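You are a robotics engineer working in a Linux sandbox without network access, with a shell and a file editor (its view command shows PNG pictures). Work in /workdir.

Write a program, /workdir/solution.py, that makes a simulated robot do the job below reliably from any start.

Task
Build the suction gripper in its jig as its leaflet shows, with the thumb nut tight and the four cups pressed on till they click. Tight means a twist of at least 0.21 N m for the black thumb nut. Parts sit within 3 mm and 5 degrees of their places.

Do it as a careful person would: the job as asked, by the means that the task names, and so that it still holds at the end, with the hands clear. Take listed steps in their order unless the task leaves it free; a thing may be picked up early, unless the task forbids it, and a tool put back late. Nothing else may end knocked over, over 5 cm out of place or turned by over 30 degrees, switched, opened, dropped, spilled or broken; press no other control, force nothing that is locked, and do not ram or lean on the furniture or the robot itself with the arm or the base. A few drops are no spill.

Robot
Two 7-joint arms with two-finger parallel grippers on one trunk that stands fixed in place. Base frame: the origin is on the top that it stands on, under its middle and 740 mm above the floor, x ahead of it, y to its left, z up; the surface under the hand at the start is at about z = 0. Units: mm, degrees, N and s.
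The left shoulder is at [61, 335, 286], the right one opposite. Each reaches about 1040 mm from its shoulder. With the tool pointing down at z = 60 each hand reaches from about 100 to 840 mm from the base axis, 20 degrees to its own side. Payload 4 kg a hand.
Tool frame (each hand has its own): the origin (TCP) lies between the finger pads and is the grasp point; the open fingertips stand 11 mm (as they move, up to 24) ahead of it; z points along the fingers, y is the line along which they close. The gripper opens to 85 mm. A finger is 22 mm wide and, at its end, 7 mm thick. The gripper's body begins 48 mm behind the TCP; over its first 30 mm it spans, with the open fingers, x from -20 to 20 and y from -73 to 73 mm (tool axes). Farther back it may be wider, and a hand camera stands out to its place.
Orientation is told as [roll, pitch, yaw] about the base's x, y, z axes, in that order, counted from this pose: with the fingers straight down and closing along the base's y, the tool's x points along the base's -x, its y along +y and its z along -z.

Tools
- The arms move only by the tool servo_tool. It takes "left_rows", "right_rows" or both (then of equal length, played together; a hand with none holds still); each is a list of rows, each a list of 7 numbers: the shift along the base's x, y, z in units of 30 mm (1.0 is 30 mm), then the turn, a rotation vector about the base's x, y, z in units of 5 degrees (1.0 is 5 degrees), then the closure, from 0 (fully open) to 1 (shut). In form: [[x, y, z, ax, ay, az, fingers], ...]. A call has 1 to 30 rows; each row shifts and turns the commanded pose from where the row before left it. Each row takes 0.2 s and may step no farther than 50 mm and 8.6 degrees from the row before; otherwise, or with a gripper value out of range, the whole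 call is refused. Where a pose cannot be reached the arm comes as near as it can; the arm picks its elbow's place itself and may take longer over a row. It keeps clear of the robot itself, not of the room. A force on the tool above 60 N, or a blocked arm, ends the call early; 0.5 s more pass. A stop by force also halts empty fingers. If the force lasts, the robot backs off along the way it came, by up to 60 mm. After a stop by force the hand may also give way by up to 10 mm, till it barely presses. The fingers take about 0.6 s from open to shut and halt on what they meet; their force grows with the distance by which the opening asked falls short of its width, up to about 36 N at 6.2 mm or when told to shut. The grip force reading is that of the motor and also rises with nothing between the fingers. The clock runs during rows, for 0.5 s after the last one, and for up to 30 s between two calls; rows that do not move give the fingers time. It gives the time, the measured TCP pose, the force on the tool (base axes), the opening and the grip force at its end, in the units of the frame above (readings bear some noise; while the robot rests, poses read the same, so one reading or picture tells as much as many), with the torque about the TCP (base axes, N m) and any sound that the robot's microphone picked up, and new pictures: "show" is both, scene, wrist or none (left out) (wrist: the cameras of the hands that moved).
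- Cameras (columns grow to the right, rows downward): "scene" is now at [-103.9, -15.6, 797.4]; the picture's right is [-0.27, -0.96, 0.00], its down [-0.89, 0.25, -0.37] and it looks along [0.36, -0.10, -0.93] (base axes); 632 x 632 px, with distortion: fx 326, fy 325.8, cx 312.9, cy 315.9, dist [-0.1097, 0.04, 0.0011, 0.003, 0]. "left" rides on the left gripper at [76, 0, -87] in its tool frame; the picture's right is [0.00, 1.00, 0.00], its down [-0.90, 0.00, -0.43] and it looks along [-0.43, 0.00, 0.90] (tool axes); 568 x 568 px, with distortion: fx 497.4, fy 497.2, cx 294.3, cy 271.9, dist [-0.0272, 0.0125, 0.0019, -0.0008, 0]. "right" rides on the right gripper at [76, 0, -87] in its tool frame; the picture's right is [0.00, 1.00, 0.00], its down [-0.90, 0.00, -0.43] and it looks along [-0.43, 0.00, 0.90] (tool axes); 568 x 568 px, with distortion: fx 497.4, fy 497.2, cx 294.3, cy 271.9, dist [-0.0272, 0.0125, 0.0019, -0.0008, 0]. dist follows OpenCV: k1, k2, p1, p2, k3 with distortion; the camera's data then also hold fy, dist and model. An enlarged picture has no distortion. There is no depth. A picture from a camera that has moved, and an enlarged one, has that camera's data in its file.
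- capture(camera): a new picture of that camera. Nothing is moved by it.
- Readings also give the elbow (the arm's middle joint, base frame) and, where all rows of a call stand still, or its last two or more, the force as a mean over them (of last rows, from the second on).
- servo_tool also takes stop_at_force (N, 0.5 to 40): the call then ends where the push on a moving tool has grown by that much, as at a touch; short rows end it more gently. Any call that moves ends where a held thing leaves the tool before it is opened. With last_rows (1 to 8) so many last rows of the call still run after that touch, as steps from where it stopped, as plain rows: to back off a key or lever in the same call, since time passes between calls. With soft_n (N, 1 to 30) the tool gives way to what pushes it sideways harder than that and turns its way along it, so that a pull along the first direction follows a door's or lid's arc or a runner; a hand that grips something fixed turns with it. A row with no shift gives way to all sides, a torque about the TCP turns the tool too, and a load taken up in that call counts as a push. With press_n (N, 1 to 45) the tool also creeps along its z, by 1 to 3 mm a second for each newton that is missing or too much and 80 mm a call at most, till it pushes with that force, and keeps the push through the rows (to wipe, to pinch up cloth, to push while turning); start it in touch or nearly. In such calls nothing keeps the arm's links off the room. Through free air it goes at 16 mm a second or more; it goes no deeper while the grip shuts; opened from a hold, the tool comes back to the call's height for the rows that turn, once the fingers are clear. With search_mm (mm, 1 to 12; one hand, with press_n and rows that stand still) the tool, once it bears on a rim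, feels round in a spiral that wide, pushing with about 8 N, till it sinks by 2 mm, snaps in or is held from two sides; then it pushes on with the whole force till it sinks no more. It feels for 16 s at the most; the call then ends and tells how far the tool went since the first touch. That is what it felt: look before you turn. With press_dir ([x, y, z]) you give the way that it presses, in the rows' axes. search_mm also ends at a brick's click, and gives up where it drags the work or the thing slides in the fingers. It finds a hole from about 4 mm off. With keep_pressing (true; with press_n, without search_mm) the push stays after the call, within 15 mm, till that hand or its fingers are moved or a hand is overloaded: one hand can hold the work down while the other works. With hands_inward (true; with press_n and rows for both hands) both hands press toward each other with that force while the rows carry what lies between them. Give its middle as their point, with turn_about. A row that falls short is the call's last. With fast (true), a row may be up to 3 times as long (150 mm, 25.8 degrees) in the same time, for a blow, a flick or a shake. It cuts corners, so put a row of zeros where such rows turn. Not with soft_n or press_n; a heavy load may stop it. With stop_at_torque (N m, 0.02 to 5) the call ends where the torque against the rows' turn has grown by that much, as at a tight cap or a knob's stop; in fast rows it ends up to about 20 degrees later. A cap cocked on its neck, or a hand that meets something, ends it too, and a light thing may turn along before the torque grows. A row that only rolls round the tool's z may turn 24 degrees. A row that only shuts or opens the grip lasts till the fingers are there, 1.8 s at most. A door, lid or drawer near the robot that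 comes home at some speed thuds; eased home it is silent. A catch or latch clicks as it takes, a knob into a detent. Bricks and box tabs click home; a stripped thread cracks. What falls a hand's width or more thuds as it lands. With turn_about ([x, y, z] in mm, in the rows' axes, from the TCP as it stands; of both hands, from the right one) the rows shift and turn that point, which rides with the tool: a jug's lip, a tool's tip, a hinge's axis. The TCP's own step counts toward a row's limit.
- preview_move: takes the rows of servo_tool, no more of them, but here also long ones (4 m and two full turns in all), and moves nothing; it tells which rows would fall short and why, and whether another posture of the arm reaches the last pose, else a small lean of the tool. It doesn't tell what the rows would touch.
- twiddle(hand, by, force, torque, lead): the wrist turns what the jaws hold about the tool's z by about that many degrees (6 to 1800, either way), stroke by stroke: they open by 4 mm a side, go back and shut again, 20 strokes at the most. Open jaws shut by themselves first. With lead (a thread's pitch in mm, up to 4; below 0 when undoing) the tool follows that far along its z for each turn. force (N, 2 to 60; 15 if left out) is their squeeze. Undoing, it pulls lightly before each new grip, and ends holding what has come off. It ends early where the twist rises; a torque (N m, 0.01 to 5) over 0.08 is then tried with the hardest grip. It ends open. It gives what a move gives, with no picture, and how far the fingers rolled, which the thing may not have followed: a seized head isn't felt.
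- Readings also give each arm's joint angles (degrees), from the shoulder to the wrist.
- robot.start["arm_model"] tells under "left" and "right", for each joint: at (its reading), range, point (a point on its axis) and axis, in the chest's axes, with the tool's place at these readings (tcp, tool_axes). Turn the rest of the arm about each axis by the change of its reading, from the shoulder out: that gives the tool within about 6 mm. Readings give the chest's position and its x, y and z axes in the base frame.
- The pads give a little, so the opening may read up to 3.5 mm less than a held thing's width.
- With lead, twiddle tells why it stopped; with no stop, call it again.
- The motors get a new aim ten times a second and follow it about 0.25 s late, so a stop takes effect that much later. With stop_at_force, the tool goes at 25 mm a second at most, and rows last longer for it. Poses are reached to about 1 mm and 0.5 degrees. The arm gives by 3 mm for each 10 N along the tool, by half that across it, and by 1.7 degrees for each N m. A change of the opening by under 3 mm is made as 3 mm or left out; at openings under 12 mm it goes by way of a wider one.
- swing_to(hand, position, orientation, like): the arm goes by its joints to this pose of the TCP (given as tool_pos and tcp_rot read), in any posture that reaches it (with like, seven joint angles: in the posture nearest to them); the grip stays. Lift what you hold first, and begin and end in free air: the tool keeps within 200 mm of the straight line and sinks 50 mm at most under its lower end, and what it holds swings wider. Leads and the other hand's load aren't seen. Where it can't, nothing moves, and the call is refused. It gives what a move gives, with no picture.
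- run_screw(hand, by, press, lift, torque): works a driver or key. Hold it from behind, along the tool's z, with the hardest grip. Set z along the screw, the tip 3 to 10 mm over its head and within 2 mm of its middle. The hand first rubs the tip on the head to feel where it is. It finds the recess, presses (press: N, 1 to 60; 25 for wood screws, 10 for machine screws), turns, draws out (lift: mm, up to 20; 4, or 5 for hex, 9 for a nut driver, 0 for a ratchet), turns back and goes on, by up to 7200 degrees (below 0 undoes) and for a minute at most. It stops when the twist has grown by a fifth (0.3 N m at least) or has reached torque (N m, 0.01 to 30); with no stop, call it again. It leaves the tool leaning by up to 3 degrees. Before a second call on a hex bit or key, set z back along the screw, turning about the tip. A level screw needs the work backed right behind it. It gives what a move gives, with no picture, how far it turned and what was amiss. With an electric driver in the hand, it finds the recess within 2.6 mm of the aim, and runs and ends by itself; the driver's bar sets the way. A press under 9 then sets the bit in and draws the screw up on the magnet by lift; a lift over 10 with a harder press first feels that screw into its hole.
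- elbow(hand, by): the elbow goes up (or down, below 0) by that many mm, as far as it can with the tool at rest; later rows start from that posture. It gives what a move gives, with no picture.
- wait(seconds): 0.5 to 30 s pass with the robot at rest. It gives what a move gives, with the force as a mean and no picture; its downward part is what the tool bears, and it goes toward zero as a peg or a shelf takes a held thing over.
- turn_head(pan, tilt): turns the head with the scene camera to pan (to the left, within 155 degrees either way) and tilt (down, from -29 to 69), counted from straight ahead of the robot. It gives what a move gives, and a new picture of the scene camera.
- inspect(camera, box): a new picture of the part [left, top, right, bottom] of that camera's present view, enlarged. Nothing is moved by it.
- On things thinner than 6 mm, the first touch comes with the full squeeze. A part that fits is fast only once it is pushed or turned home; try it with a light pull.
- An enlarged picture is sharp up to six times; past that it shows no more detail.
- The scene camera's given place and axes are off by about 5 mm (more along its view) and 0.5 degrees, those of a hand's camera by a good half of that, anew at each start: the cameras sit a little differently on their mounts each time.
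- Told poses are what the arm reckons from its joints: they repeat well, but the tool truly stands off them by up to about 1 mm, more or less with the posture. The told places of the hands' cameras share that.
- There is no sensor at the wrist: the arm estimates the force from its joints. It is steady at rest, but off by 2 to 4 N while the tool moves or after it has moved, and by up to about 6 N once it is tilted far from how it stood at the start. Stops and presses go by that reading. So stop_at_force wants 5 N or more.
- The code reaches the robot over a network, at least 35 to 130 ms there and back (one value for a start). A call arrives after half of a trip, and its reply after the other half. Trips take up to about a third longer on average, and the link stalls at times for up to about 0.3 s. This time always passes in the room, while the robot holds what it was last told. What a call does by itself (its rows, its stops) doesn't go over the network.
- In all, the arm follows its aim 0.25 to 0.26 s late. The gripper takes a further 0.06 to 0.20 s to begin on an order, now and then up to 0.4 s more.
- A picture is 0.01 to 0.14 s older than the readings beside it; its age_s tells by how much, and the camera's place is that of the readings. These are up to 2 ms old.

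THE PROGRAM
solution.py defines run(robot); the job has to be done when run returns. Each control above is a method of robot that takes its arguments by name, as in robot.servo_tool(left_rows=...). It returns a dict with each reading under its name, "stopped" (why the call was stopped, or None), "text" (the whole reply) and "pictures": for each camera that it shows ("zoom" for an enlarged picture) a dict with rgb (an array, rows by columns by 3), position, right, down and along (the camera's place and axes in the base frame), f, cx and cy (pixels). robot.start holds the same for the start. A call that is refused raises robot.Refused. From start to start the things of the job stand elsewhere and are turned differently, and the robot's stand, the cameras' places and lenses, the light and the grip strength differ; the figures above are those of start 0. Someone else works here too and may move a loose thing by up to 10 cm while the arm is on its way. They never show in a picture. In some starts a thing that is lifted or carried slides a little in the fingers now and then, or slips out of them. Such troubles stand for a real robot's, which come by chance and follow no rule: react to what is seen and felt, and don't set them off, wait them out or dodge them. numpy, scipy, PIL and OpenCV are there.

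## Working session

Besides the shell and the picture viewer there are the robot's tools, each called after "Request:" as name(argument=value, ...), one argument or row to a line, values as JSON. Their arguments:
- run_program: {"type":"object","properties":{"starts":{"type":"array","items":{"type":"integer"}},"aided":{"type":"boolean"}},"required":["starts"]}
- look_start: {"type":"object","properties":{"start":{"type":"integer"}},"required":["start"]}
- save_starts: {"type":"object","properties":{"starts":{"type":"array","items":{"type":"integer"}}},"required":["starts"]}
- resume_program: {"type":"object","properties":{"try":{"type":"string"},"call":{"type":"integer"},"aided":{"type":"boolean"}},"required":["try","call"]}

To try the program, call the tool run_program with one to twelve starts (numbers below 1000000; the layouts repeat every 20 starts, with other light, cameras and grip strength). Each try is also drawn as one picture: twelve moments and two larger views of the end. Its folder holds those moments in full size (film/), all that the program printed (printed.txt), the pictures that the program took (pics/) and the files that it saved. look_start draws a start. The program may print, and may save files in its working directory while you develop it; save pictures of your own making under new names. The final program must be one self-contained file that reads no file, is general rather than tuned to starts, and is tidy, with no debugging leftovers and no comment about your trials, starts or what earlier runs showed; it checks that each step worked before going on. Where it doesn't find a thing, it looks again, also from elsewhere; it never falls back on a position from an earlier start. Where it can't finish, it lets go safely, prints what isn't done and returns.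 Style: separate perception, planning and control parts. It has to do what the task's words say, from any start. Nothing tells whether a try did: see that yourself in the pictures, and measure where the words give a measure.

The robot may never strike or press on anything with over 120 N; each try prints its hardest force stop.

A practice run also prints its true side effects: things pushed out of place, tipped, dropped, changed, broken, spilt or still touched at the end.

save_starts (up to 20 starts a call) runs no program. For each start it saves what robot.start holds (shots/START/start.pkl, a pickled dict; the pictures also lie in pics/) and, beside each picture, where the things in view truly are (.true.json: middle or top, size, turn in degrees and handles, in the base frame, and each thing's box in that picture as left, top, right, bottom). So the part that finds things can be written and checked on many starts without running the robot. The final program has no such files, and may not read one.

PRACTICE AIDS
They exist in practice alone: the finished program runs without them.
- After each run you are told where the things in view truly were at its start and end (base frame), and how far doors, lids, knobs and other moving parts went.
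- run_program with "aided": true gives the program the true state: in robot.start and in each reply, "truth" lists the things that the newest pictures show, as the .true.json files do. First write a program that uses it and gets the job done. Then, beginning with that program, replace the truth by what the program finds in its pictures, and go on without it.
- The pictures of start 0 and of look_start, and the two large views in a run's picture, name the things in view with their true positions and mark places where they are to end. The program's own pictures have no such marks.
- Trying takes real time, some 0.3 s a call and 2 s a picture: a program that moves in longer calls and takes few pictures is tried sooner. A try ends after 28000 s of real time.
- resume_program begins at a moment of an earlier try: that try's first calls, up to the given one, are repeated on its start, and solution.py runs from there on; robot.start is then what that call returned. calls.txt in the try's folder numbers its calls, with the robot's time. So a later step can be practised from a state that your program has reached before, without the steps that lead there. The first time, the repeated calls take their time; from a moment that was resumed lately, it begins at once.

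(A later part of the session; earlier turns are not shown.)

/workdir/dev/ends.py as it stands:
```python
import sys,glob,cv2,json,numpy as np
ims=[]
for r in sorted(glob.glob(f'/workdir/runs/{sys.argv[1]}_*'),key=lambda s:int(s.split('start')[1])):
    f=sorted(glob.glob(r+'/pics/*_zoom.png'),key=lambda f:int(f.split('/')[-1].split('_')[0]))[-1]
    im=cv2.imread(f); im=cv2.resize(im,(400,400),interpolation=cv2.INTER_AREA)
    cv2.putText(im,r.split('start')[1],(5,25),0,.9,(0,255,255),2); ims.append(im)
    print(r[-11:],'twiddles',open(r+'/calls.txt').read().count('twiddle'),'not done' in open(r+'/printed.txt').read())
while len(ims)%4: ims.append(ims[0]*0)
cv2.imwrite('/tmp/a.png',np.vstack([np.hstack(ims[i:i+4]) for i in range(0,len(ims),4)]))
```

Request:
run_program(
  starts=[60,61,62,63,64,65,66,67,68,69,70,71],
)

```text
start 60: the program ran to its end; ended at 1091 s after 477 calls; force stops 0; side effects: none; picture: runs/047_start60/film.png
truly, at the start (base frame, mm): gripper hub middle [468.0, -165.0, 31.0], turned -107.0 degrees; brass cup holder middle [256.0, 26.0, 23.0], turned -175.0 degrees; brass cup holder middle [354.0, -268.0, 23.0], turned -106.0 degrees; brass cup holder middle [489.0, -51.0, 23.0], turned -120.0 degrees; brass cup holder middle [288.0, -236.0, 23.0], turned 142.0 degrees; long blue arm middle [395.0, 145.0, 7.0], turned -51.0 degrees; short black arm middle [452.0, 29.0, 7.0], turned 169.0 degrees; clamp disc middle [248.0, 118.0, 5.0], turned -147.0 degrees; black thumb nut middle [236.0, -346.0, 7.0], turned 35.0 degrees; red suction cup middle [209.0, -77.0, 15.0], turned -112.0 degrees; red suction cup middle [436.0, -251.0, 15.0], turned 61.0 degrees; red suction cup middle [371.0, -410.0, 15.0],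 turned 11.0 degrees; red suction cup middle [184.0, -181.0, 15.0], turned 141.0 degrees; black top cover middle [405.0, -470.0, 9.0], turned 180.0 degrees; orange lens middle [395.0, -570.0, 26.0], turned 180.0 degrees; green light insert middle [305.0, -490.0, 16.0], turned 180.0 degrees
truly, at the end (base frame, mm): gripper hub middle [320.0, -100.0, 41.0], turned -90.0 degrees; brass cup holder middle [320.0, -34.0, 33.0], turned 170.0 degrees; brass cup holder middle [320.0, -166.0, 33.0], turned -91.0 degrees; brass cup holder middle [370.0, -100.0, 33.0], turned -90.0 degrees; brass cup holder middle [270.0, -100.0, 33.0], turned -172.0 degrees; long blue arm middle [320.0, -100.0, 39.0], turned -90.0 degrees; short black arm middle [320.0, -100.0, 39.0], turned -180.0 degrees; clamp disc middle [320.0, -100.0, 50.0], turned -179.0 degrees; black thumb nut middle [320.0, -100.0, 62.0], turned 18.0 degrees; red suction cup middle [320.0, -34.0, 62.0], turned -97.0 degrees; red suction cup middle [270.0, -100.0, 62.0], turned 76.0 degrees; red suction cup middle [370.0, -100.0, 62.0], turned 0.0 degrees; red suction cup middle [320.0, -166.0, 62.0], turned 156.0 degrees; orange lens middle [395.0, -570.0, 26.0], turned 180.0 degrees; black terminal base middle [285.0, -580.0, 21.0], turned 180.0 degrees; green light insert middle [305.0, -490.0, 16.0], turned 180.0 degrees
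suction cup: the suction cup isn't in the hand as it should be
the suction cup isn't in the hand as it should be; lowering it where it is
suction cup: the part has slipped out of the right hand

start 61: the program ran to its end; ended at 697 s after 299 calls; force stops 0; side effects: none; picture: runs/047_start61/film.png
truly, at the start (base frame, mm): gripper hub middle [172.0, -62.0, 31.0], turned -74.0 degrees; brass cup holder middle [297.0, -347.0, 23.0], turned 97.0 degrees; brass cup holder middle [455.0, -175.0, 23.0], turned 65.0 degrees; brass cup holder middle [201.0, -249.0, 23.0], turned -74.0 degrees; brass cup holder middle [436.0, -66.0, 23.0], turned 15.0 degrees; long blue arm middle [342.0, 216.0, 7.0], turned 137.0 degrees; short black arm middle [219.0, 91.0, 7.0], turned 158.0 degrees; clamp disc middle [478.0, 77.0, 5.0], turned -48.0 degrees; black thumb nut middle [109.0, -82.0, 7.0], turned 80.0 degrees; red suction cup middle [365.0, 117.0, 15.0], turned -162.0 degrees; red suction cup middle [279.0, -229.0, 15.0], turned -141.0 degrees; red suction cup middle [377.0, -315.0, 15.0], turned -161.0 degrees; red suction cup middle [366.0, -184.0, 15.0], turned 59.0 degrees; black top cover middle [405.0, -420.0, 9.0], turned 180.0 degrees; orange lens middle [395.0, -520.0, 26.0], turned 180.0 degrees; stack light leaflet middle [633.0, -670.0, 133.0], turned -90.0 degrees
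truly, at the end (base frame, mm): gripper hub middle [320.0, -50.0, 41.0], turned -90.0 degrees; brass cup holder middle [370.0, -50.0, 33.0], turned 171.0 degrees; brass cup holder middle [320.0, 16.0, 33.0], turned -44.0 degrees; brass cup holder middle [320.0, -116.0, 33.0], turned 0.0 degrees; long blue arm middle [320.0, -50.0, 39.0], turned 90.0 degrees; short black arm middle [320.0, -50.0, 39.0], turned -180.0 degrees; clamp disc middle [320.0, -50.0, 50.0], turned -48.0 degrees; black thumb nut middle [320.0, -50.0, 62.0], turned 76.0 degrees; red suction cup middle [270.0, -50.0, 62.0], turned -164.0 degrees; red suction cup middle [320.0, 16.0, 62.0], turned -125.0 degrees; red suction cup middle [370.0, -50.0, 62.0], turned -132.0 degrees; red suction cup middle [320.0, -116.0, 62.0], turned 58.0 degrees; orange lens middle [395.0, -520.0, 26.0], turned 180.0 degrees; black terminal base middle [285.0, -530.0, 21.0], turned 180.0 degrees; red light insert middle [445.0, -610.0, 16.0], turned 180.0 degrees; green light insert middle [305.0, -440.0, 16.0], turned 180.0 degrees

start 62: the program ran to its end; ended at 709 s after 300 calls; force stops 0; side effects: none; picture: runs/047_start62/film.png
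truly, at the start (base frame, mm): gripper hub middle [129.0, 142.0, 31.0], turned -147.0 degrees; brass cup holder middle [424.0, -10.0, 23.0], turned -91.0 degrees; brass cup holder middle [192.0, -298.0, 23.0], turned 119.0 degrees; brass cup holder middle [330.0, -187.0, 23.0], turned -159.0 degrees; brass cup holder middle [314.0, -344.0, 23.0], turned -66.0 degrees; long blue arm middle [127.0, -111.0, 7.0], turned -172.0 degrees; short black arm middle [359.0, 180.0, 7.0], turned 114.0 degrees; clamp disc middle [253.0, 162.0, 5.0], turned -165.0 degrees; black thumb nut middle [371.0, -280.0, 7.0], turned -171.0 degrees; red suction cup middle [436.0, -141.0, 15.0], turned 86.0 degrees; red suction cup middle [364.0, 85.0, 15.0], turned 9.0 degrees; red suction cup middle [102.0, -238.0, 15.0], turned 13.0 degrees; red suction cup middle [266.0, -220.0, 15.0], turned 108.0 degrees; gripper leaflet middle [634.0, -50.0, 133.0], turned -90.0 degrees; black top cover middle [405.0, -420.0, 9.0], turned 180.0 degrees; green light insert middle [305.0, -440.0, 16.0], turned 180.0 degrees
truly, at the end (base frame, mm): gripper hub middle [320.0, -50.0, 41.0], turned -90.0 degrees; brass cup holder middle [270.0, -50.0, 33.0], turned -106.0 degrees; brass cup holder middle [320.0, 16.0, 33.0], turned 148.0 degrees; brass cup holder middle [320.0, -116.0, 33.0], turned -153.0 degrees; brass cup holder middle [370.0, -50.0, 33.0], turned -20.0 degrees; long blue arm middle [320.0, -50.0, 39.0], turned 90.0 degrees; short black arm middle [320.0, -50.0, 39.0], turned -180.0 degrees; clamp disc middle [320.0, -50.0, 50.0], turned 180.0 degrees; black thumb nut middle [320.0, -50.0, 62.0], turned -156.0 degrees; red suction cup middle [270.0, -50.0, 62.0], turned 103.0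 degrees; red suction cup middle [370.0, -50.0, 62.0], turned 38.0 degrees; red suction cup middle [320.0, 16.0, 62.0], turned 29.0 degrees; red suction cup middle [320.0, -116.0, 62.0], turned 123.0 degrees; orange lens middle [395.0, -520.0, 26.0], turned 180.0 degrees; black terminal base middle [285.0, -530.0, 21.0], turned 180.0 degrees; red light insert middle [445.0, -610.0, 16.0], turned 180.0 degrees

start 63: the program ran to its end; ended at 800 s after 335 calls; force stops 0; side effects: none; picture: runs/047_start63/film.png
truly, at the start (base frame, mm): gripper hub middle [239.0, 101.0, 31.0], turned -98.0 degrees; brass cup holder middle [140.0, -70.0, 23.0], turned 18.0 degrees; brass cup holder middle [189.0, -131.0, 23.0], turned 138.0 degrees; brass cup holder middle [458.0, -98.0, 23.0], turned -5.0 degrees; brass cup holder middle [290.0, -165.0, 23.0], turned -112.0 degrees; long blue arm middle [283.0, 309.0, 7.0], turned 20.0 degrees; short black arm middle [342.0, 162.0, 7.0], turned -155.0 degrees; clamp disc middle [207.0, 215.0, 5.0], turned -138.0 degrees; black thumb nut middle [280.0, -248.0, 7.0], turned 104.0 degrees; red suction cup middle [441.0, -50.0, 15.0], turned 174.0 degrees; red suction cup middle [118.0, -238.0, 15.0], turned 157.0 degrees; red suction cup middle [388.0, 69.0, 15.0], turned 33.0 degrees; red suction cup middle [425.0, -347.0, 15.0], turned 68.0 degrees; gripper leaflet middle [634.0, -50.0, 133.0], turned -90.0 degrees; black top cover middle [405.0, -420.0, 9.0], turned 180.0 degrees; green light insert middle [305.0, -440.0, 16.0], turned 180.0 degrees
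truly, at the end (base frame, mm): gripper hub middle [320.0, -50.0, 41.0], turned -90.0 degrees; brass cup holder middle [320.0, 16.0, 33.0], turned 49.0 degrees; brass cup holder middle [320.0, -116.0, 33.0], turned 153.0 degrees; brass cup holder middle [370.0, -50.0, 33.0], turned 11.0 degrees; brass cup holder middle [270.0, -50.0, 33.0], turned -52.0 degrees; long blue arm middle [320.0, -50.0, 39.0], turned 90.0 degrees; short black arm middle [320.0, -50.0, 39.0], turned 180.0 degrees; clamp disc middle [319.0, -50.0, 50.0], turned -168.0 degrees; black thumb nut middle [320.0, -50.0, 62.0], turned 92.0 degrees; red suction cup middle [270.0, -50.0, 62.0], turned -171.0 degrees; red suction cup middle [320.0, 16.0, 62.0], turned -173.0 degrees; red suction cup middle [320.0, -116.0, 62.0], turned 18.0 degrees; red suction cup middle [370.0, -50.0, 62.0], turned 99.0 degrees; orange lens middle [395.0, -520.0, 26.0], turned 180.0 degrees; black terminal base middle [285.0, -530.0, 21.0], turned 180.0 degrees; red light insert middle [445.0, -610.0, 16.0], turned 180.0 degrees
hub: the hub isn't where it was

start 64: the program ran to its end; ended at 710 s after 298 calls; force stops 0; side effects: none; picture: runs/047_start64/film.png
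truly, at the start (base frame, mm): gripper hub middle [481.0, 130.0, 31.0], turned -57.0 degrees; brass cup holder middle [291.0, -274.0, 23.0], turned -133.0 degrees; brass cup holder middle [301.0, -342.0, 23.0], turned -113.0 degrees; brass cup holder middle [336.0, -231.0, 23.0], turned 74.0 degrees; brass cup holder middle [454.0, -249.0, 23.0], turned -92.0 degrees; long blue arm middle [273.0, 154.0, 7.0], turned -78.0 degrees; short black arm middle [389.0, 185.0, 7.0], turned 98.0 degrees; clamp disc middle [487.0, -153.0, 5.0], turned -24.0 degrees; black thumb nut middle [116.0, -253.0, 7.0], turned 153.0 degrees; red suction cup middle [201.0, 149.0, 15.0], turned 108.0 degrees; red suction cup middle [158.0, -20.0, 15.0], turned 174.0 degrees; red suction cup middle [485.0, 0.0, 15.0], turned 78.0 degrees; red suction cup middle [225.0, -231.0, 15.0], turned 71.0 degrees; gripper leaflet middle [634.0, -50.0, 133.0], turned -90.0 degrees; black top cover middle [405.0, -420.0, 9.0], turned 180.0 degrees; green light insert middle [305.0, -440.0, 16.0], turned 180.0 degrees
truly, at the end (base frame, mm): gripper hub middle [320.0, -50.0, 41.0], turned -90.0 degrees; brass cup holder middle [370.0, -50.0, 33.0], turned -114.0 degrees; brass cup holder middle [320.0, -116.0, 33.0], turned 74.0 degrees; brass cup holder middle [270.0, -50.0, 33.0], turned -70.0 degrees; long blue arm middle [320.0, -50.0, 39.0], turned -90.0 degrees; short black arm middle [320.0, -50.0, 39.0], turned 0.0 degrees; clamp disc middle [320.0, -50.0, 50.0], turned 5.0 degrees; black thumb nut middle [320.0, -50.0, 62.0], turned 134.0 degrees; red suction cup middle [320.0, -116.0, 62.0], turned 75.0 degrees; red suction cup middle [320.0, 16.0, 62.0], turned -156.0 degrees;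 red suction cup middle [370.0, -50.0, 62.0], turned 90.0 degrees; red suction cup middle [270.0, -50.0, 62.0], turned 116.0 degrees; orange lens middle [395.0, -520.0, 26.0], turned 180.0 degrees; black terminal base middle [285.0, -530.0, 21.0], turned 180.0 degrees; red light insert middle [445.0, -610.0, 16.0], turned 180.0 degrees; green light insert middle [305.0, -440.0, 16.0], turned 180.0 degrees

start 65: the program ran to its end; ended at 770 s after 305 calls; force stops 0; side effects: none; picture: runs/047_start65/film.png
truly, at the start (base frame, mm): gripper hub middle [179.0, 22.0, 31.0], turned -46.0 degrees; brass cup holder middle [291.0, -145.0, 23.0], turned 87.0 degrees; brass cup holder middle [473.0, -110.0, 23.0], turned 54.0 degrees; brass cup holder middle [426.0, -60.0, 23.0], turned -133.0 degrees; brass cup holder middle [490.0, -170.0, 23.0], turned -5.0 degrees; long blue arm middle [375.0, 327.0, 7.0], turned 0.0 degrees; short black arm middle [370.0, 217.0, 7.0], turned 4.0 degrees; clamp disc middle [131.0, 151.0, 5.0], turned -175.0 degrees; black thumb nut middle [403.0, -178.0, 7.0], turned -78.0 degrees; red suction cup middle [303.0, -231.0, 15.0], turned 146.0 degrees; red suction cup middle [483.0, 13.0, 15.0], turned -157.0 degrees; red suction cup middle [120.0, -141.0, 15.0], turned -112.0 degrees; red suction cup middle [186.0, -104.0, 15.0], turned 70.0 degrees; gripper leaflet middle [634.0, 50.0, 133.0], turned -90.0 degrees; black top cover middle [405.0, -320.0, 9.0], turned 180.0 degrees; orange lens middle [395.0, -420.0, 26.0], turned 180.0 degrees
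truly, at the end (base frame, mm): gripper hub middle [320.0, 50.0, 41.0], turned -90.0 degrees; brass cup holder middle [320.0, -16.0, 33.0], turned 89.0 degrees; brass cup holder middle [370.0, 50.0, 33.0], turned -119.0 degrees; brass cup holder middle [270.0, 49.0, 33.0], turned 70.0 degrees; long blue arm middle [320.0, 50.0, 39.0], turned -90.0 degrees; short black arm middle [320.0, 50.0, 39.0], turned 0.0 degrees; clamp disc middle [320.0, 49.0, 50.0], turned 154.0 degrees; black thumb nut middle [320.0, 50.0, 62.0], turned -79.0 degrees; red suction cup middle [270.0, 49.0, 62.0], turned 177.0 degrees; red suction cup middle [370.0, 50.0, 62.0], turned -144.0 degrees; red suction cup middle [320.0, 116.0, 62.0], turned -67.0 degrees; red suction cup middle [320.0, -16.0, 62.0], turned 85.0 degrees; red light insert middle [445.0, -510.0, 16.0], turned 180.0 degrees; orange lens middle [395.0, -420.0, 26.0], turned 180.0 degrees; black terminal base middle [285.0, -430.0, 21.0], turned 180.0 degrees; stack light leaflet middle [633.0, -570.0, 133.0], turned -90.0 degrees

start 66: the program ran to its end; ended at 929 s after 432 calls; force stops 0; side effects: none; picture: runs/047_start66/film.png
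truly, at the start (base frame, mm): gripper hub middle [91.0, 56.0, 31.0], turned -174.0 degrees; brass cup holder middle [300.0, -354.0, 23.0], turned -113.0 degrees; brass cup holder middle [149.0, -116.0, 23.0], turned 19.0 degrees; brass cup holder middle [351.0, -377.0, 23.0], turned 177.0 degrees; brass cup holder middle [346.0, -269.0, 23.0], turned 175.0 degrees; long blue arm middle [171.0, 205.0, 7.0], turned -43.0 degrees; short black arm middle [433.0, -114.0, 7.0], turned -83.0 degrees; clamp disc middle [472.0, 138.0, 5.0], turned -36.0 degrees; black thumb nut middle [391.0, -233.0, 7.0], turned -23.0 degrees; red suction cup middle [336.0, 253.0, 15.0], turned 180.0 degrees; red suction cup middle [200.0, 31.0, 15.0], turned -122.0 degrees; red suction cup middle [125.0, -237.0, 15.0], turned 49.0 degrees; red suction cup middle [187.0, -57.0, 15.0], turned -18.0 degrees; gripper leaflet middle [634.0, -50.0, 133.0], turned -90.0 degrees; black top cover middle [405.0, -420.0, 9.0], turned 180.0 degrees; green light insert middle [305.0, -440.0, 16.0], turned 180.0 degrees
truly, at the end (base frame, mm): gripper hub middle [320.0, -50.0, 41.0], turned -90.0 degrees; brass cup holder middle [370.0, -50.0, 33.0], turned 72.0 degrees; brass cup holder middle [320.0, 16.0, 33.0], turned -141.0 degrees; long blue arm middle [320.0, -51.0, 39.0], turned -89.0 degrees; short black arm middle [320.0, -50.0, 39.0], turned -179.0 degrees; clamp disc middle [320.0, -51.0, 50.0], turned -35.0 degrees; black thumb nut middle [320.0, -50.0, 62.0], turned -36.0 degrees; red suction cup middle [370.0, -50.0, 62.0], turned 149.0 degrees; red suction cup middle [270.0, -50.0, 62.0], turned -121.0 degrees; red suction cup middle [320.0, -116.0, 62.0], turned 79.0 degrees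; red suction cup middle [320.0, 16.0, 62.0], turned -33.0 degrees; orange lens middle [395.0, -520.0, 26.0], turned 180.0 degrees; black terminal base middle [285.0, -530.0, 21.0], turned 180.0 degrees; red light insert middle [445.0, -610.0, 16.0], turned 180.0 degrees; green light insert middle [305.0, -440.0, 16.0], turned 180.0 degrees; black top cover middle [405.0, -420.0, 9.0], turned 180.0 degrees
cup holder: the part has slipped out of the left hand
thumb nut: the thumb nut isn't where it was

start 67: the program ran to its end; ended at 798 s after 308 calls; force stops 0; side effects: none; picture: runs/047_start67/film.png
truly, at the start (base frame, mm): gripper hub middle [173.0, 248.0, 31.0], turned 71.0 degrees; brass cup holder middle [430.0, 40.0, 23.0], turned 179.0 degrees; brass cup holder middle [304.0, -205.0, 23.0], turned 55.0 degrees; brass cup holder middle [189.0, -264.0, 23.0], turned -61.0 degrees; brass cup holder middle [494.0, -174.0, 23.0], turned 173.0 degrees; long blue arm middle [318.0, 216.0, 7.0], turned -19.0 degrees; short black arm middle [453.0, 179.0, 7.0], turned -108.0 degrees; clamp disc middle [207.0, 116.0, 5.0], turned 15.0 degrees; black thumb nut middle [168.0, -35.0, 7.0], turned -64.0 degrees; red suction cup middle [515.0, -123.0, 15.0], turned -151.0 degrees; red suction cup middle [465.0, -236.0, 15.0], turned 17.0 degrees; red suction cup middle [88.0, 48.0, 15.0], turned 125.0 degrees; red suction cup middle [408.0, -123.0, 15.0], turned -171.0 degrees; black top cover middle [405.0, -320.0, 9.0], turned 180.0 degrees; gripper leaflet middle [626.0, 164.0, 133.0], turned -91.0 degrees; green light insert middle [305.0, -340.0, 16.0], turned 180.0 degrees
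truly, at the end (base frame, mm): gripper hub middle [320.0, 50.0, 41.0], turned 90.0 degrees; brass cup holder middle [320.0, -16.0, 33.0], turned 163.0 degrees; brass cup holder middle [320.0, 116.0, 33.0], turned 89.0 degrees; brass cup holder middle [370.0, 50.0, 33.0], turned -16.0 degrees; brass cup holder middle [270.0, 50.0, 33.0], turned -142.0 degrees; long blue arm middle [320.0, 49.0, 39.0], turned 90.0 degrees; short black arm middle [320.0, 49.0, 39.0], turned -180.0 degrees; clamp disc middle [320.0, 49.0, 50.0], turned 1.0 degrees; black thumb nut middle [320.0, 50.0, 62.0], turned -104.0 degrees; red suction cup middle [270.0, 50.0, 62.0], turned -121.0 degrees; red suction cup middle [370.0, 50.0, 62.0], turned 48.0 degrees; red suction cup middle [320.0, 116.0, 62.0], turned 110.0 degrees; red suction cup middle [320.0, -16.0, 62.0], turned -156.0 degrees; red light insert middle [445.0, -510.0, 16.0], turned 180.0 degrees; orange lens middle [395.0, -420.0, 26.0], turned 180.0 degrees; black terminal base middle [285.0, -430.0, 21.0], turned 180.0 degrees

start 68: the program ran to its end; ended at 723 s after 298 calls; force stops 0; side effects: none; picture: runs/047_start68/film.png
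truly, at the start (base frame, mm): gripper hub middle [388.0, -182.0, 31.0], turned 0.0 degrees; brass cup holder middle [240.0, -197.0, 23.0], turned -53.0 degrees; brass cup holder middle [293.0, -259.0, 23.0], turned 153.0 degrees; brass cup holder middle [172.0, -35.0, 23.0], turned -76.0 degrees; brass cup holder middle [226.0, -248.0, 23.0], turned 115.0 degrees; long blue arm middle [323.0, 175.0, 7.0], turned -134.0 degrees; short black arm middle [183.0, 124.0, 7.0], turned -65.0 degrees; clamp disc middle [442.0, -35.0, 5.0], turned 16.0 degrees; black thumb nut middle [463.0, -294.0, 7.0], turned 102.0 degrees; red suction cup middle [259.0, -342.0, 15.0], turned -116.0 degrees; red suction cup middle [329.0, 73.0, 15.0], turned 117.0 degrees; red suction cup middle [157.0, -145.0, 15.0], turned 92.0 degrees; red suction cup middle [57.0, -191.0, 15.0], turned -64.0 degrees; gripper leaflet middle [584.0, -50.0, 133.0], turned -90.0 degrees; orange lens middle [345.0, -520.0, 26.0], turned 180.0 degrees; black top cover middle [355.0, -420.0, 9.0], turned 180.0 degrees
truly, at the end (base frame, mm): gripper hub middle [270.0, -50.0, 41.0], turned 90.0 degrees; brass cup holder middle [270.0, -116.0, 33.0], turned -38.0 degrees; brass cup holder middle [320.0, -50.0, 33.0], turned -162.0 degrees; brass cup holder middle [270.0, 16.0, 33.0], turned -91.0 degrees; brass cup holder middle [220.0, -50.0, 33.0], turned 145.0 degrees; long blue arm middle [270.0, -50.0, 39.0], turned -90.0 degrees; short black arm middle [270.0, -50.0, 39.0], turned -180.0 degrees; clamp disc middle [270.0, -50.0, 50.0], turned 32.0 degrees; black thumb nut middle [270.0, -50.0, 62.0], turned 134.0 degrees; red suction cup middle [320.0, -50.0, 62.0], turned -88.0 degrees; red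 suction cup middle [220.0, -50.0, 62.0], turned 72.0 degrees; red suction cup middle [270.0, -116.0, 62.0], turned 107.0 degrees; red suction cup middle [270.0, 16.0, 62.0], turned -34.0 degrees; orange lens middle [345.0, -520.0, 26.0], turned 180.0 degrees; red light insert middle [395.0, -610.0, 16.0], turned 180.0 degrees; black terminal base middle [235.0, -530.0, 21.0], turned 180.0 degrees

start 69: the program ran to its end; ended at 1024 s after 416 calls; force stops 0; side effects: none; picture: runs/047_start69/film.png
truly, at the start (base frame, mm): gripper hub middle [410.0, 86.0, 31.0], turned 159.0 degrees; brass cup holder middle [124.0, 85.0, 23.0], turned -173.0 degrees; brass cup holder middle [410.0, -24.0, 23.0], turned 150.0 degrees; brass cup holder middle [130.0, 22.0, 23.0], turned 54.0 degrees; brass cup holder middle [164.0, 93.0, 23.0], turned -59.0 degrees; long blue arm middle [278.0, 210.0, 7.0], turned -87.0 degrees; short black arm middle [343.0, 239.0, 7.0], turned 79.0 degrees; clamp disc middle [207.0, 209.0, 5.0], turned 7.0 degrees; black thumb nut middle [259.0, -157.0, 7.0], turned -80.0 degrees; red suction cup middle [418.0, -148.0, 15.0], turned 144.0 degrees; red suction cup middle [146.0, -126.0, 15.0], turned -61.0 degrees; red suction cup middle [136.0, -66.0, 15.0], turned -139.0 degrees; red suction cup middle [339.0, -243.0, 15.0], turned 85.0 degrees; gripper leaflet middle [562.0, 51.0, 133.0], turned -89.0 degrees; black top cover middle [355.0, -370.0, 9.0], turned -180.0 degrees; green light insert middle [255.0, -390.0, 16.0], turned -180.0 degrees
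truly, at the end (base frame, mm): gripper hub middle [270.0, 0.0, 41.0], turned 90.0 degrees; brass cup holder middle [270.0, 66.0, 33.0], turned -179.0 degrees; brass cup holder middle [320.0, 0.0, 33.0], turned -175.0 degrees; brass cup holder middle [270.0, -66.0, 33.0], turned 25.0 degrees; brass cup holder middle [220.0, 0.0, 33.0], turned -10.0 degrees; long blue arm middle [270.0, 1.0, 39.0], turned 90.0 degrees; short black arm middle [270.0, 0.0, 39.0], turned 0.0 degrees; clamp disc middle [271.0, 0.0, 50.0], turned -7.0 degrees; black thumb nut middle [270.0, 0.0, 62.0], turned -85.0 degrees; red suction cup middle [320.0, 0.0, 62.0], turned 160.0 degrees; red suction cup middle [270.0, -66.0, 62.0], turned -47.0 degrees; red suction cup middle [270.0, 66.0, 62.0], turned -110.0 degrees; red suction cup middle [220.0, 0.0, 62.0], turned 120.0 degrees; orange lens middle [345.0, -470.0, 26.0], turned -180.0 degrees; red light insert middle [395.0, -560.0, 16.0], turned -180.0 degrees; black terminal base middle [235.0, -480.0, 21.0], turned -180.0 degrees
cup holder: the part has slipped out of the right hand
long blue arm: the part has slipped out of the right hand
thumb nut: the thumb nut isn't where it was

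start 70: the program ran to its end; ended at 723 s after 304 calls; force stops 0; side effects: none; picture: runs/047_start70/film.png
truly, at the start (base frame, mm): gripper hub middle [384.0, 212.0, 31.0], turned -152.0 degrees; brass cup holder middle [386.0, 128.0, 23.0], turned -161.0 degrees; brass cup holder middle [346.0, -344.0, 23.0], turned -96.0 degrees; brass cup holder middle [362.0, -215.0, 23.0], turned 37.0 degrees; brass cup holder middle [287.0, -197.0, 23.0], turned 93.0 degrees; long blue arm middle [144.0, -4.0, 7.0], turned -31.0 degrees; short black arm middle [468.0, -9.0, 7.0], turned -70.0 degrees; clamp disc middle [270.0, 181.0, 5.0], turned 8.0 degrees; black thumb nut middle [321.0, -151.0, 7.0], turned 88.0 degrees; red suction cup middle [110.0, 200.0, 15.0], turned -124.0 degrees; red suction cup middle [228.0, -235.0, 15.0], turned 37.0 degrees; red suction cup middle [447.0, -151.0, 15.0], turned 134.0 degrees; red suction cup middle [379.0, -148.0, 15.0], turned -162.0 degrees; gripper leaflet middle [622.0, -16.0, 133.0], turned -91.0 degrees; black top cover middle [405.0, -370.0, 9.0], turned 180.0 degrees; green light insert middle [305.0, -390.0, 16.0], turned 180.0 degrees
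truly, at the end (base frame, mm): gripper hub middle [320.0, 0.0, 41.0], turned -90.0 degrees; brass cup holder middle [270.0, 0.0, 33.0], turned 169.0 degrees; brass cup holder middle [320.0, -66.0, 33.0], turned -51.0 degrees; brass cup holder middle [370.0, 0.0, 33.0], turned 59.0 degrees; brass cup holder middle [320.0, 66.0, 33.0], turned 108.0 degrees; long blue arm middle [320.0, 0.0, 39.0], turned -90.0 degrees; short black arm middle [320.0, 0.0, 39.0], turned 1.0 degrees; clamp disc middle [320.0, 0.0, 50.0], turned -6.0 degrees; black thumb nut middle [320.0, 0.0, 62.0], turned 74.0 degrees; red suction cup middle [320.0, 66.0, 62.0], turned -155.0 degrees; red suction cup middle [320.0, -66.0, 62.0], turned 51.0 degrees; red suction cup middle [370.0, 0.0, 62.0], turned 133.0 degrees; red suction cup middle [270.0, 0.0, 62.0], turned -132.0 degrees; orange lens middle [395.0, -470.0, 26.0], turned 180.0 degrees; black terminal base middle [285.0, -480.0, 21.0], turned 180.0 degrees; red light insert middle [445.0, -560.0, 16.0], turned 180.0 degrees

start 71: the program ran to its end; ended at 755 s after 316 calls; force stops 0; side effects: none; picture: runs/047_start71/film.png
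truly, at the start (base frame, mm): gripper hub middle [367.0, 196.0, 31.0], turned 25.0 degrees; brass cup holder middle [259.0, -262.0, 23.0], turned -175.0 degrees; brass cup holder middle [320.0, -242.0, 23.0], turned -146.0 degrees; brass cup holder middle [445.0, -304.0, 23.0], turned 44.0 degrees; brass cup holder middle [477.0, -235.0, 23.0], turned -173.0 degrees; long blue arm middle [142.0, 9.0, 7.0], turned 180.0 degrees; short black arm middle [393.0, 85.0, 7.0], turned 26.0 degrees; clamp disc middle [249.0, 67.0, 5.0], turned -89.0 degrees; black thumb nut middle [416.0, -245.0, 7.0], turned -108.0 degrees; red suction cup middle [95.0, -105.0, 15.0], turned -70.0 degrees; red suction cup middle [430.0, -152.0, 15.0], turned 3.0 degrees; red suction cup middle [232.0, -351.0, 15.0], turned -168.0 degrees; red suction cup middle [494.0, -386.0, 15.0], turned 105.0 degrees; gripper leaflet middle [634.0, -100.0, 133.0], turned -90.0 degrees; black top cover middle [405.0, -470.0, 9.0], turned 180.0 degrees; orange lens middle [395.0, -570.0, 26.0], turned 180.0 degrees
truly, at the end (base frame, mm): gripper hub middle [320.0, -100.0, 41.0], turned 90.0 degrees; brass cup holder middle [320.0, -34.0, 33.0], turned -160.0 degrees; brass cup holder middle [370.0, -100.0, 33.0], turned 74.0 degrees; long blue arm middle [320.0, -101.0, 39.0], turned 90.0 degrees; short black arm middle [320.0, -100.0, 39.0], turned 1.0 degrees; clamp disc middle [320.0, -100.0, 50.0], turned -116.0 degrees; black thumb nut middle [320.0, -100.0, 62.0], turned -106.0 degrees; red suction cup middle [320.0, -34.0, 62.0], turned -39.0 degrees; red suction cup middle [270.0, -100.0, 62.0], turned -12.0 degrees; red suction cup middle [320.0, -166.0, 62.0], turned -154.0 degrees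; red suction cup middle [370.0, -100.0, 62.0], turned 149.0 degrees; orange lens middle [395.0, -570.0, 26.0], turned 180.0 degrees; black terminal base middle [285.0, -580.0, 21.0], turned 180.0 degrees; green light insert middle [305.0, -490.0, 16.0], turned 180.0 degrees; red light insert middle [445.0, -660.0, 16.0], turned 180.0 degrees; black top cover middle [405.0, -470.0, 9.0], turned 180.0 degrees
```

```bash
cd /workdir; python3 dev/ends.py 047 | tr '\n' ';'; echo; grep -l 'hardest press' runs/*/log.txt; for f in $(grep -l 'hardest press' runs/0{26,29,3}*/log.txt); do echo == $f; grep -m1 -B7 -A4 'hardest press' $f | cut -c1-330; grep -oE 'hardest press[^/]*/ stops so far: [0-9]+' $f | uniq; done
```

```text
047_start60 twiddles 9 False;047_start61 twiddles 4 False;047_start62 twiddles 4 False;047_start63 twiddles 4 False;047_start64 twiddles 4 False;047_start65 twiddles 4 False;047_start66 twiddles 4 False;047_start67 twiddles 9 False;047_start68 twiddles 4 False;047_start69 twiddles 4 False;047_start70 twiddles 4 False;047_start71 twiddles 4 False;
runs/033_start41/log.txt
== runs/033_start41/log.txt
515 t976 swing_t r {'like': [0, 105, -26, 53, -58]} p[178.0, 73.6, 143.5] r[-1.2, -21.3, 164.0] F[-0.8, -0.4, -2.0] w27.5 g23 j[1, 105, -27, 53, -57] e653
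516 t978 swing_t r {'like': [0, 92, -24, 60, -60]} p[230.8, 117.7, 143.8] r[-0.7, -21.4, 161.8] F[-1.5, 1.3, -1.6] w27.5 g24 j[0, 92, -24, 60, -60] e626
517 t979 swing_t r {'like': [0, 78, -22, 66, -63]} p[283.3, 161.2, 132.7] r[0.0, -21.2, 160.7] F[-0.7, -1.6, -2.0] w27.5 g24 j[0, 78, -22, 66, -63] e587
518 t981 swing_t r {'like': [0, 61, -20, 73, -66]} p[336.1, 204.5, 115.9] r[0.0, -20.1, 160.3] F[-0.5, 0.3, -2.0] w27.5 g24 j[1, 61, -21, 73, -65] e537
519 t981 inspect right
## HELD thumb nut s0.53 moved[0.8, 0.1, 1.4] [-0.1, 42.9, 0.1] tilt 42.7
520 t984 servo_t n8 d[11.0, -3.9, -11.6] r  p[346.6, 201.0, 105.0] r[-0.3, -62.6, 159.8] F[1.2, -0.4, -3.6] w27.5 g24 j[-14, 37, -39, 99, -56] e374
521 t986 servo_t n7 d[0.3, -0.2, -68.9] r  p[348.8, 204.6, 44.3] r[-2.1, -62.1, 162.1] F[0.0, 1.4, -2.2] w27.5 g24 j[-14, 32, -38, 99, -54] e323 T[0.04, 0.24, 0.31] STOP=None | the right forearm leant on something, up to 31 N / hardest press of base, trunk or arm so far: 31 N
## the right arm didn't get to its aim: it fell short; lowering it where it is
522 t987 servo_t n13 d[0.0, 0.0, -44.3] r {'stop_at_force': 7.0} p[354.5, 211.7, 42.8] r[-5.6, -61.0, 165.4] F[-0.7, -0.3, -2.7] w27.5 g24 j[-14, 29, -38, 98, -53] e319 T[0.17, 0.15, 0.12] STOP=stopped in row 7 (right hand): the arm was blocked (forearm on something outside); the commanded pose is now the measured one | the righ
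523 t989 servo_t n3 d[0.0, 0.0, 0.0] r  p[354.2, 211.1, 42.6] r[-5.7, -61.0, 165.5] F[-0.3, -0.1, -3.1] w37.7 g0 j[-14, 30, -38, 98, -53] e320 T[0.16, 0.29, 0.16] STOP=None | the right forearm leant on something, up to 7 N / hardest press of base, trunk or arm so far: 70 N / stops so far: 1
524 t991 servo_t n8 d[0.0, 0.0, 77.2] r  p[354.6, 210.6, 119.5] r[-5.4, -61.1, 165.2] F[0.6, 1.5, -3.2] w37.7 g0 j[-15, 33, -38, 101, -57] e373 T[0.18, 0.5, 0.13] STOP=None | the right forearm leant on something, up to 5 N / hardest press of base, trunk or arm so far: 70 N / stops so far: 1
hardest press of base, trunk or arm so far: 70 N / stops so far: 1
```

```bash
cd /workdir; md5sum solution.py /tmp/solution_final_b.py; wc -l src/*.py; ls; ls runs | tail -30
```

```text
adaca13af39c737e5d18bb4cd5d1fc42  solution.py
adaca13af39c737e5d18bb4cd5d1fc42  /tmp/solution_final_b.py
   104 src/00_head.py
   256 src/10_shapes.py
   559 src/20_view.py
   642 src/30_plan.py
   222 src/40_arm.py
   435 src/50_job.py
  2218 total
build.sh
dev
pics
runs
shots
solution.py
src
start0
040_start5
041_start48
041_start49
041_start50
041_start51
041_start52
041_start53
041_start54
041_start55
041_start56
041_start57
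041_start58
041_start59
042_start48
043_start56
044_start48
045_start48
046_start48
047_start60
047_start61
047_start62
047_start63
047_start64
047_start65
047_start66
047_start67
047_start68
047_start69
047_start70
047_start71
```

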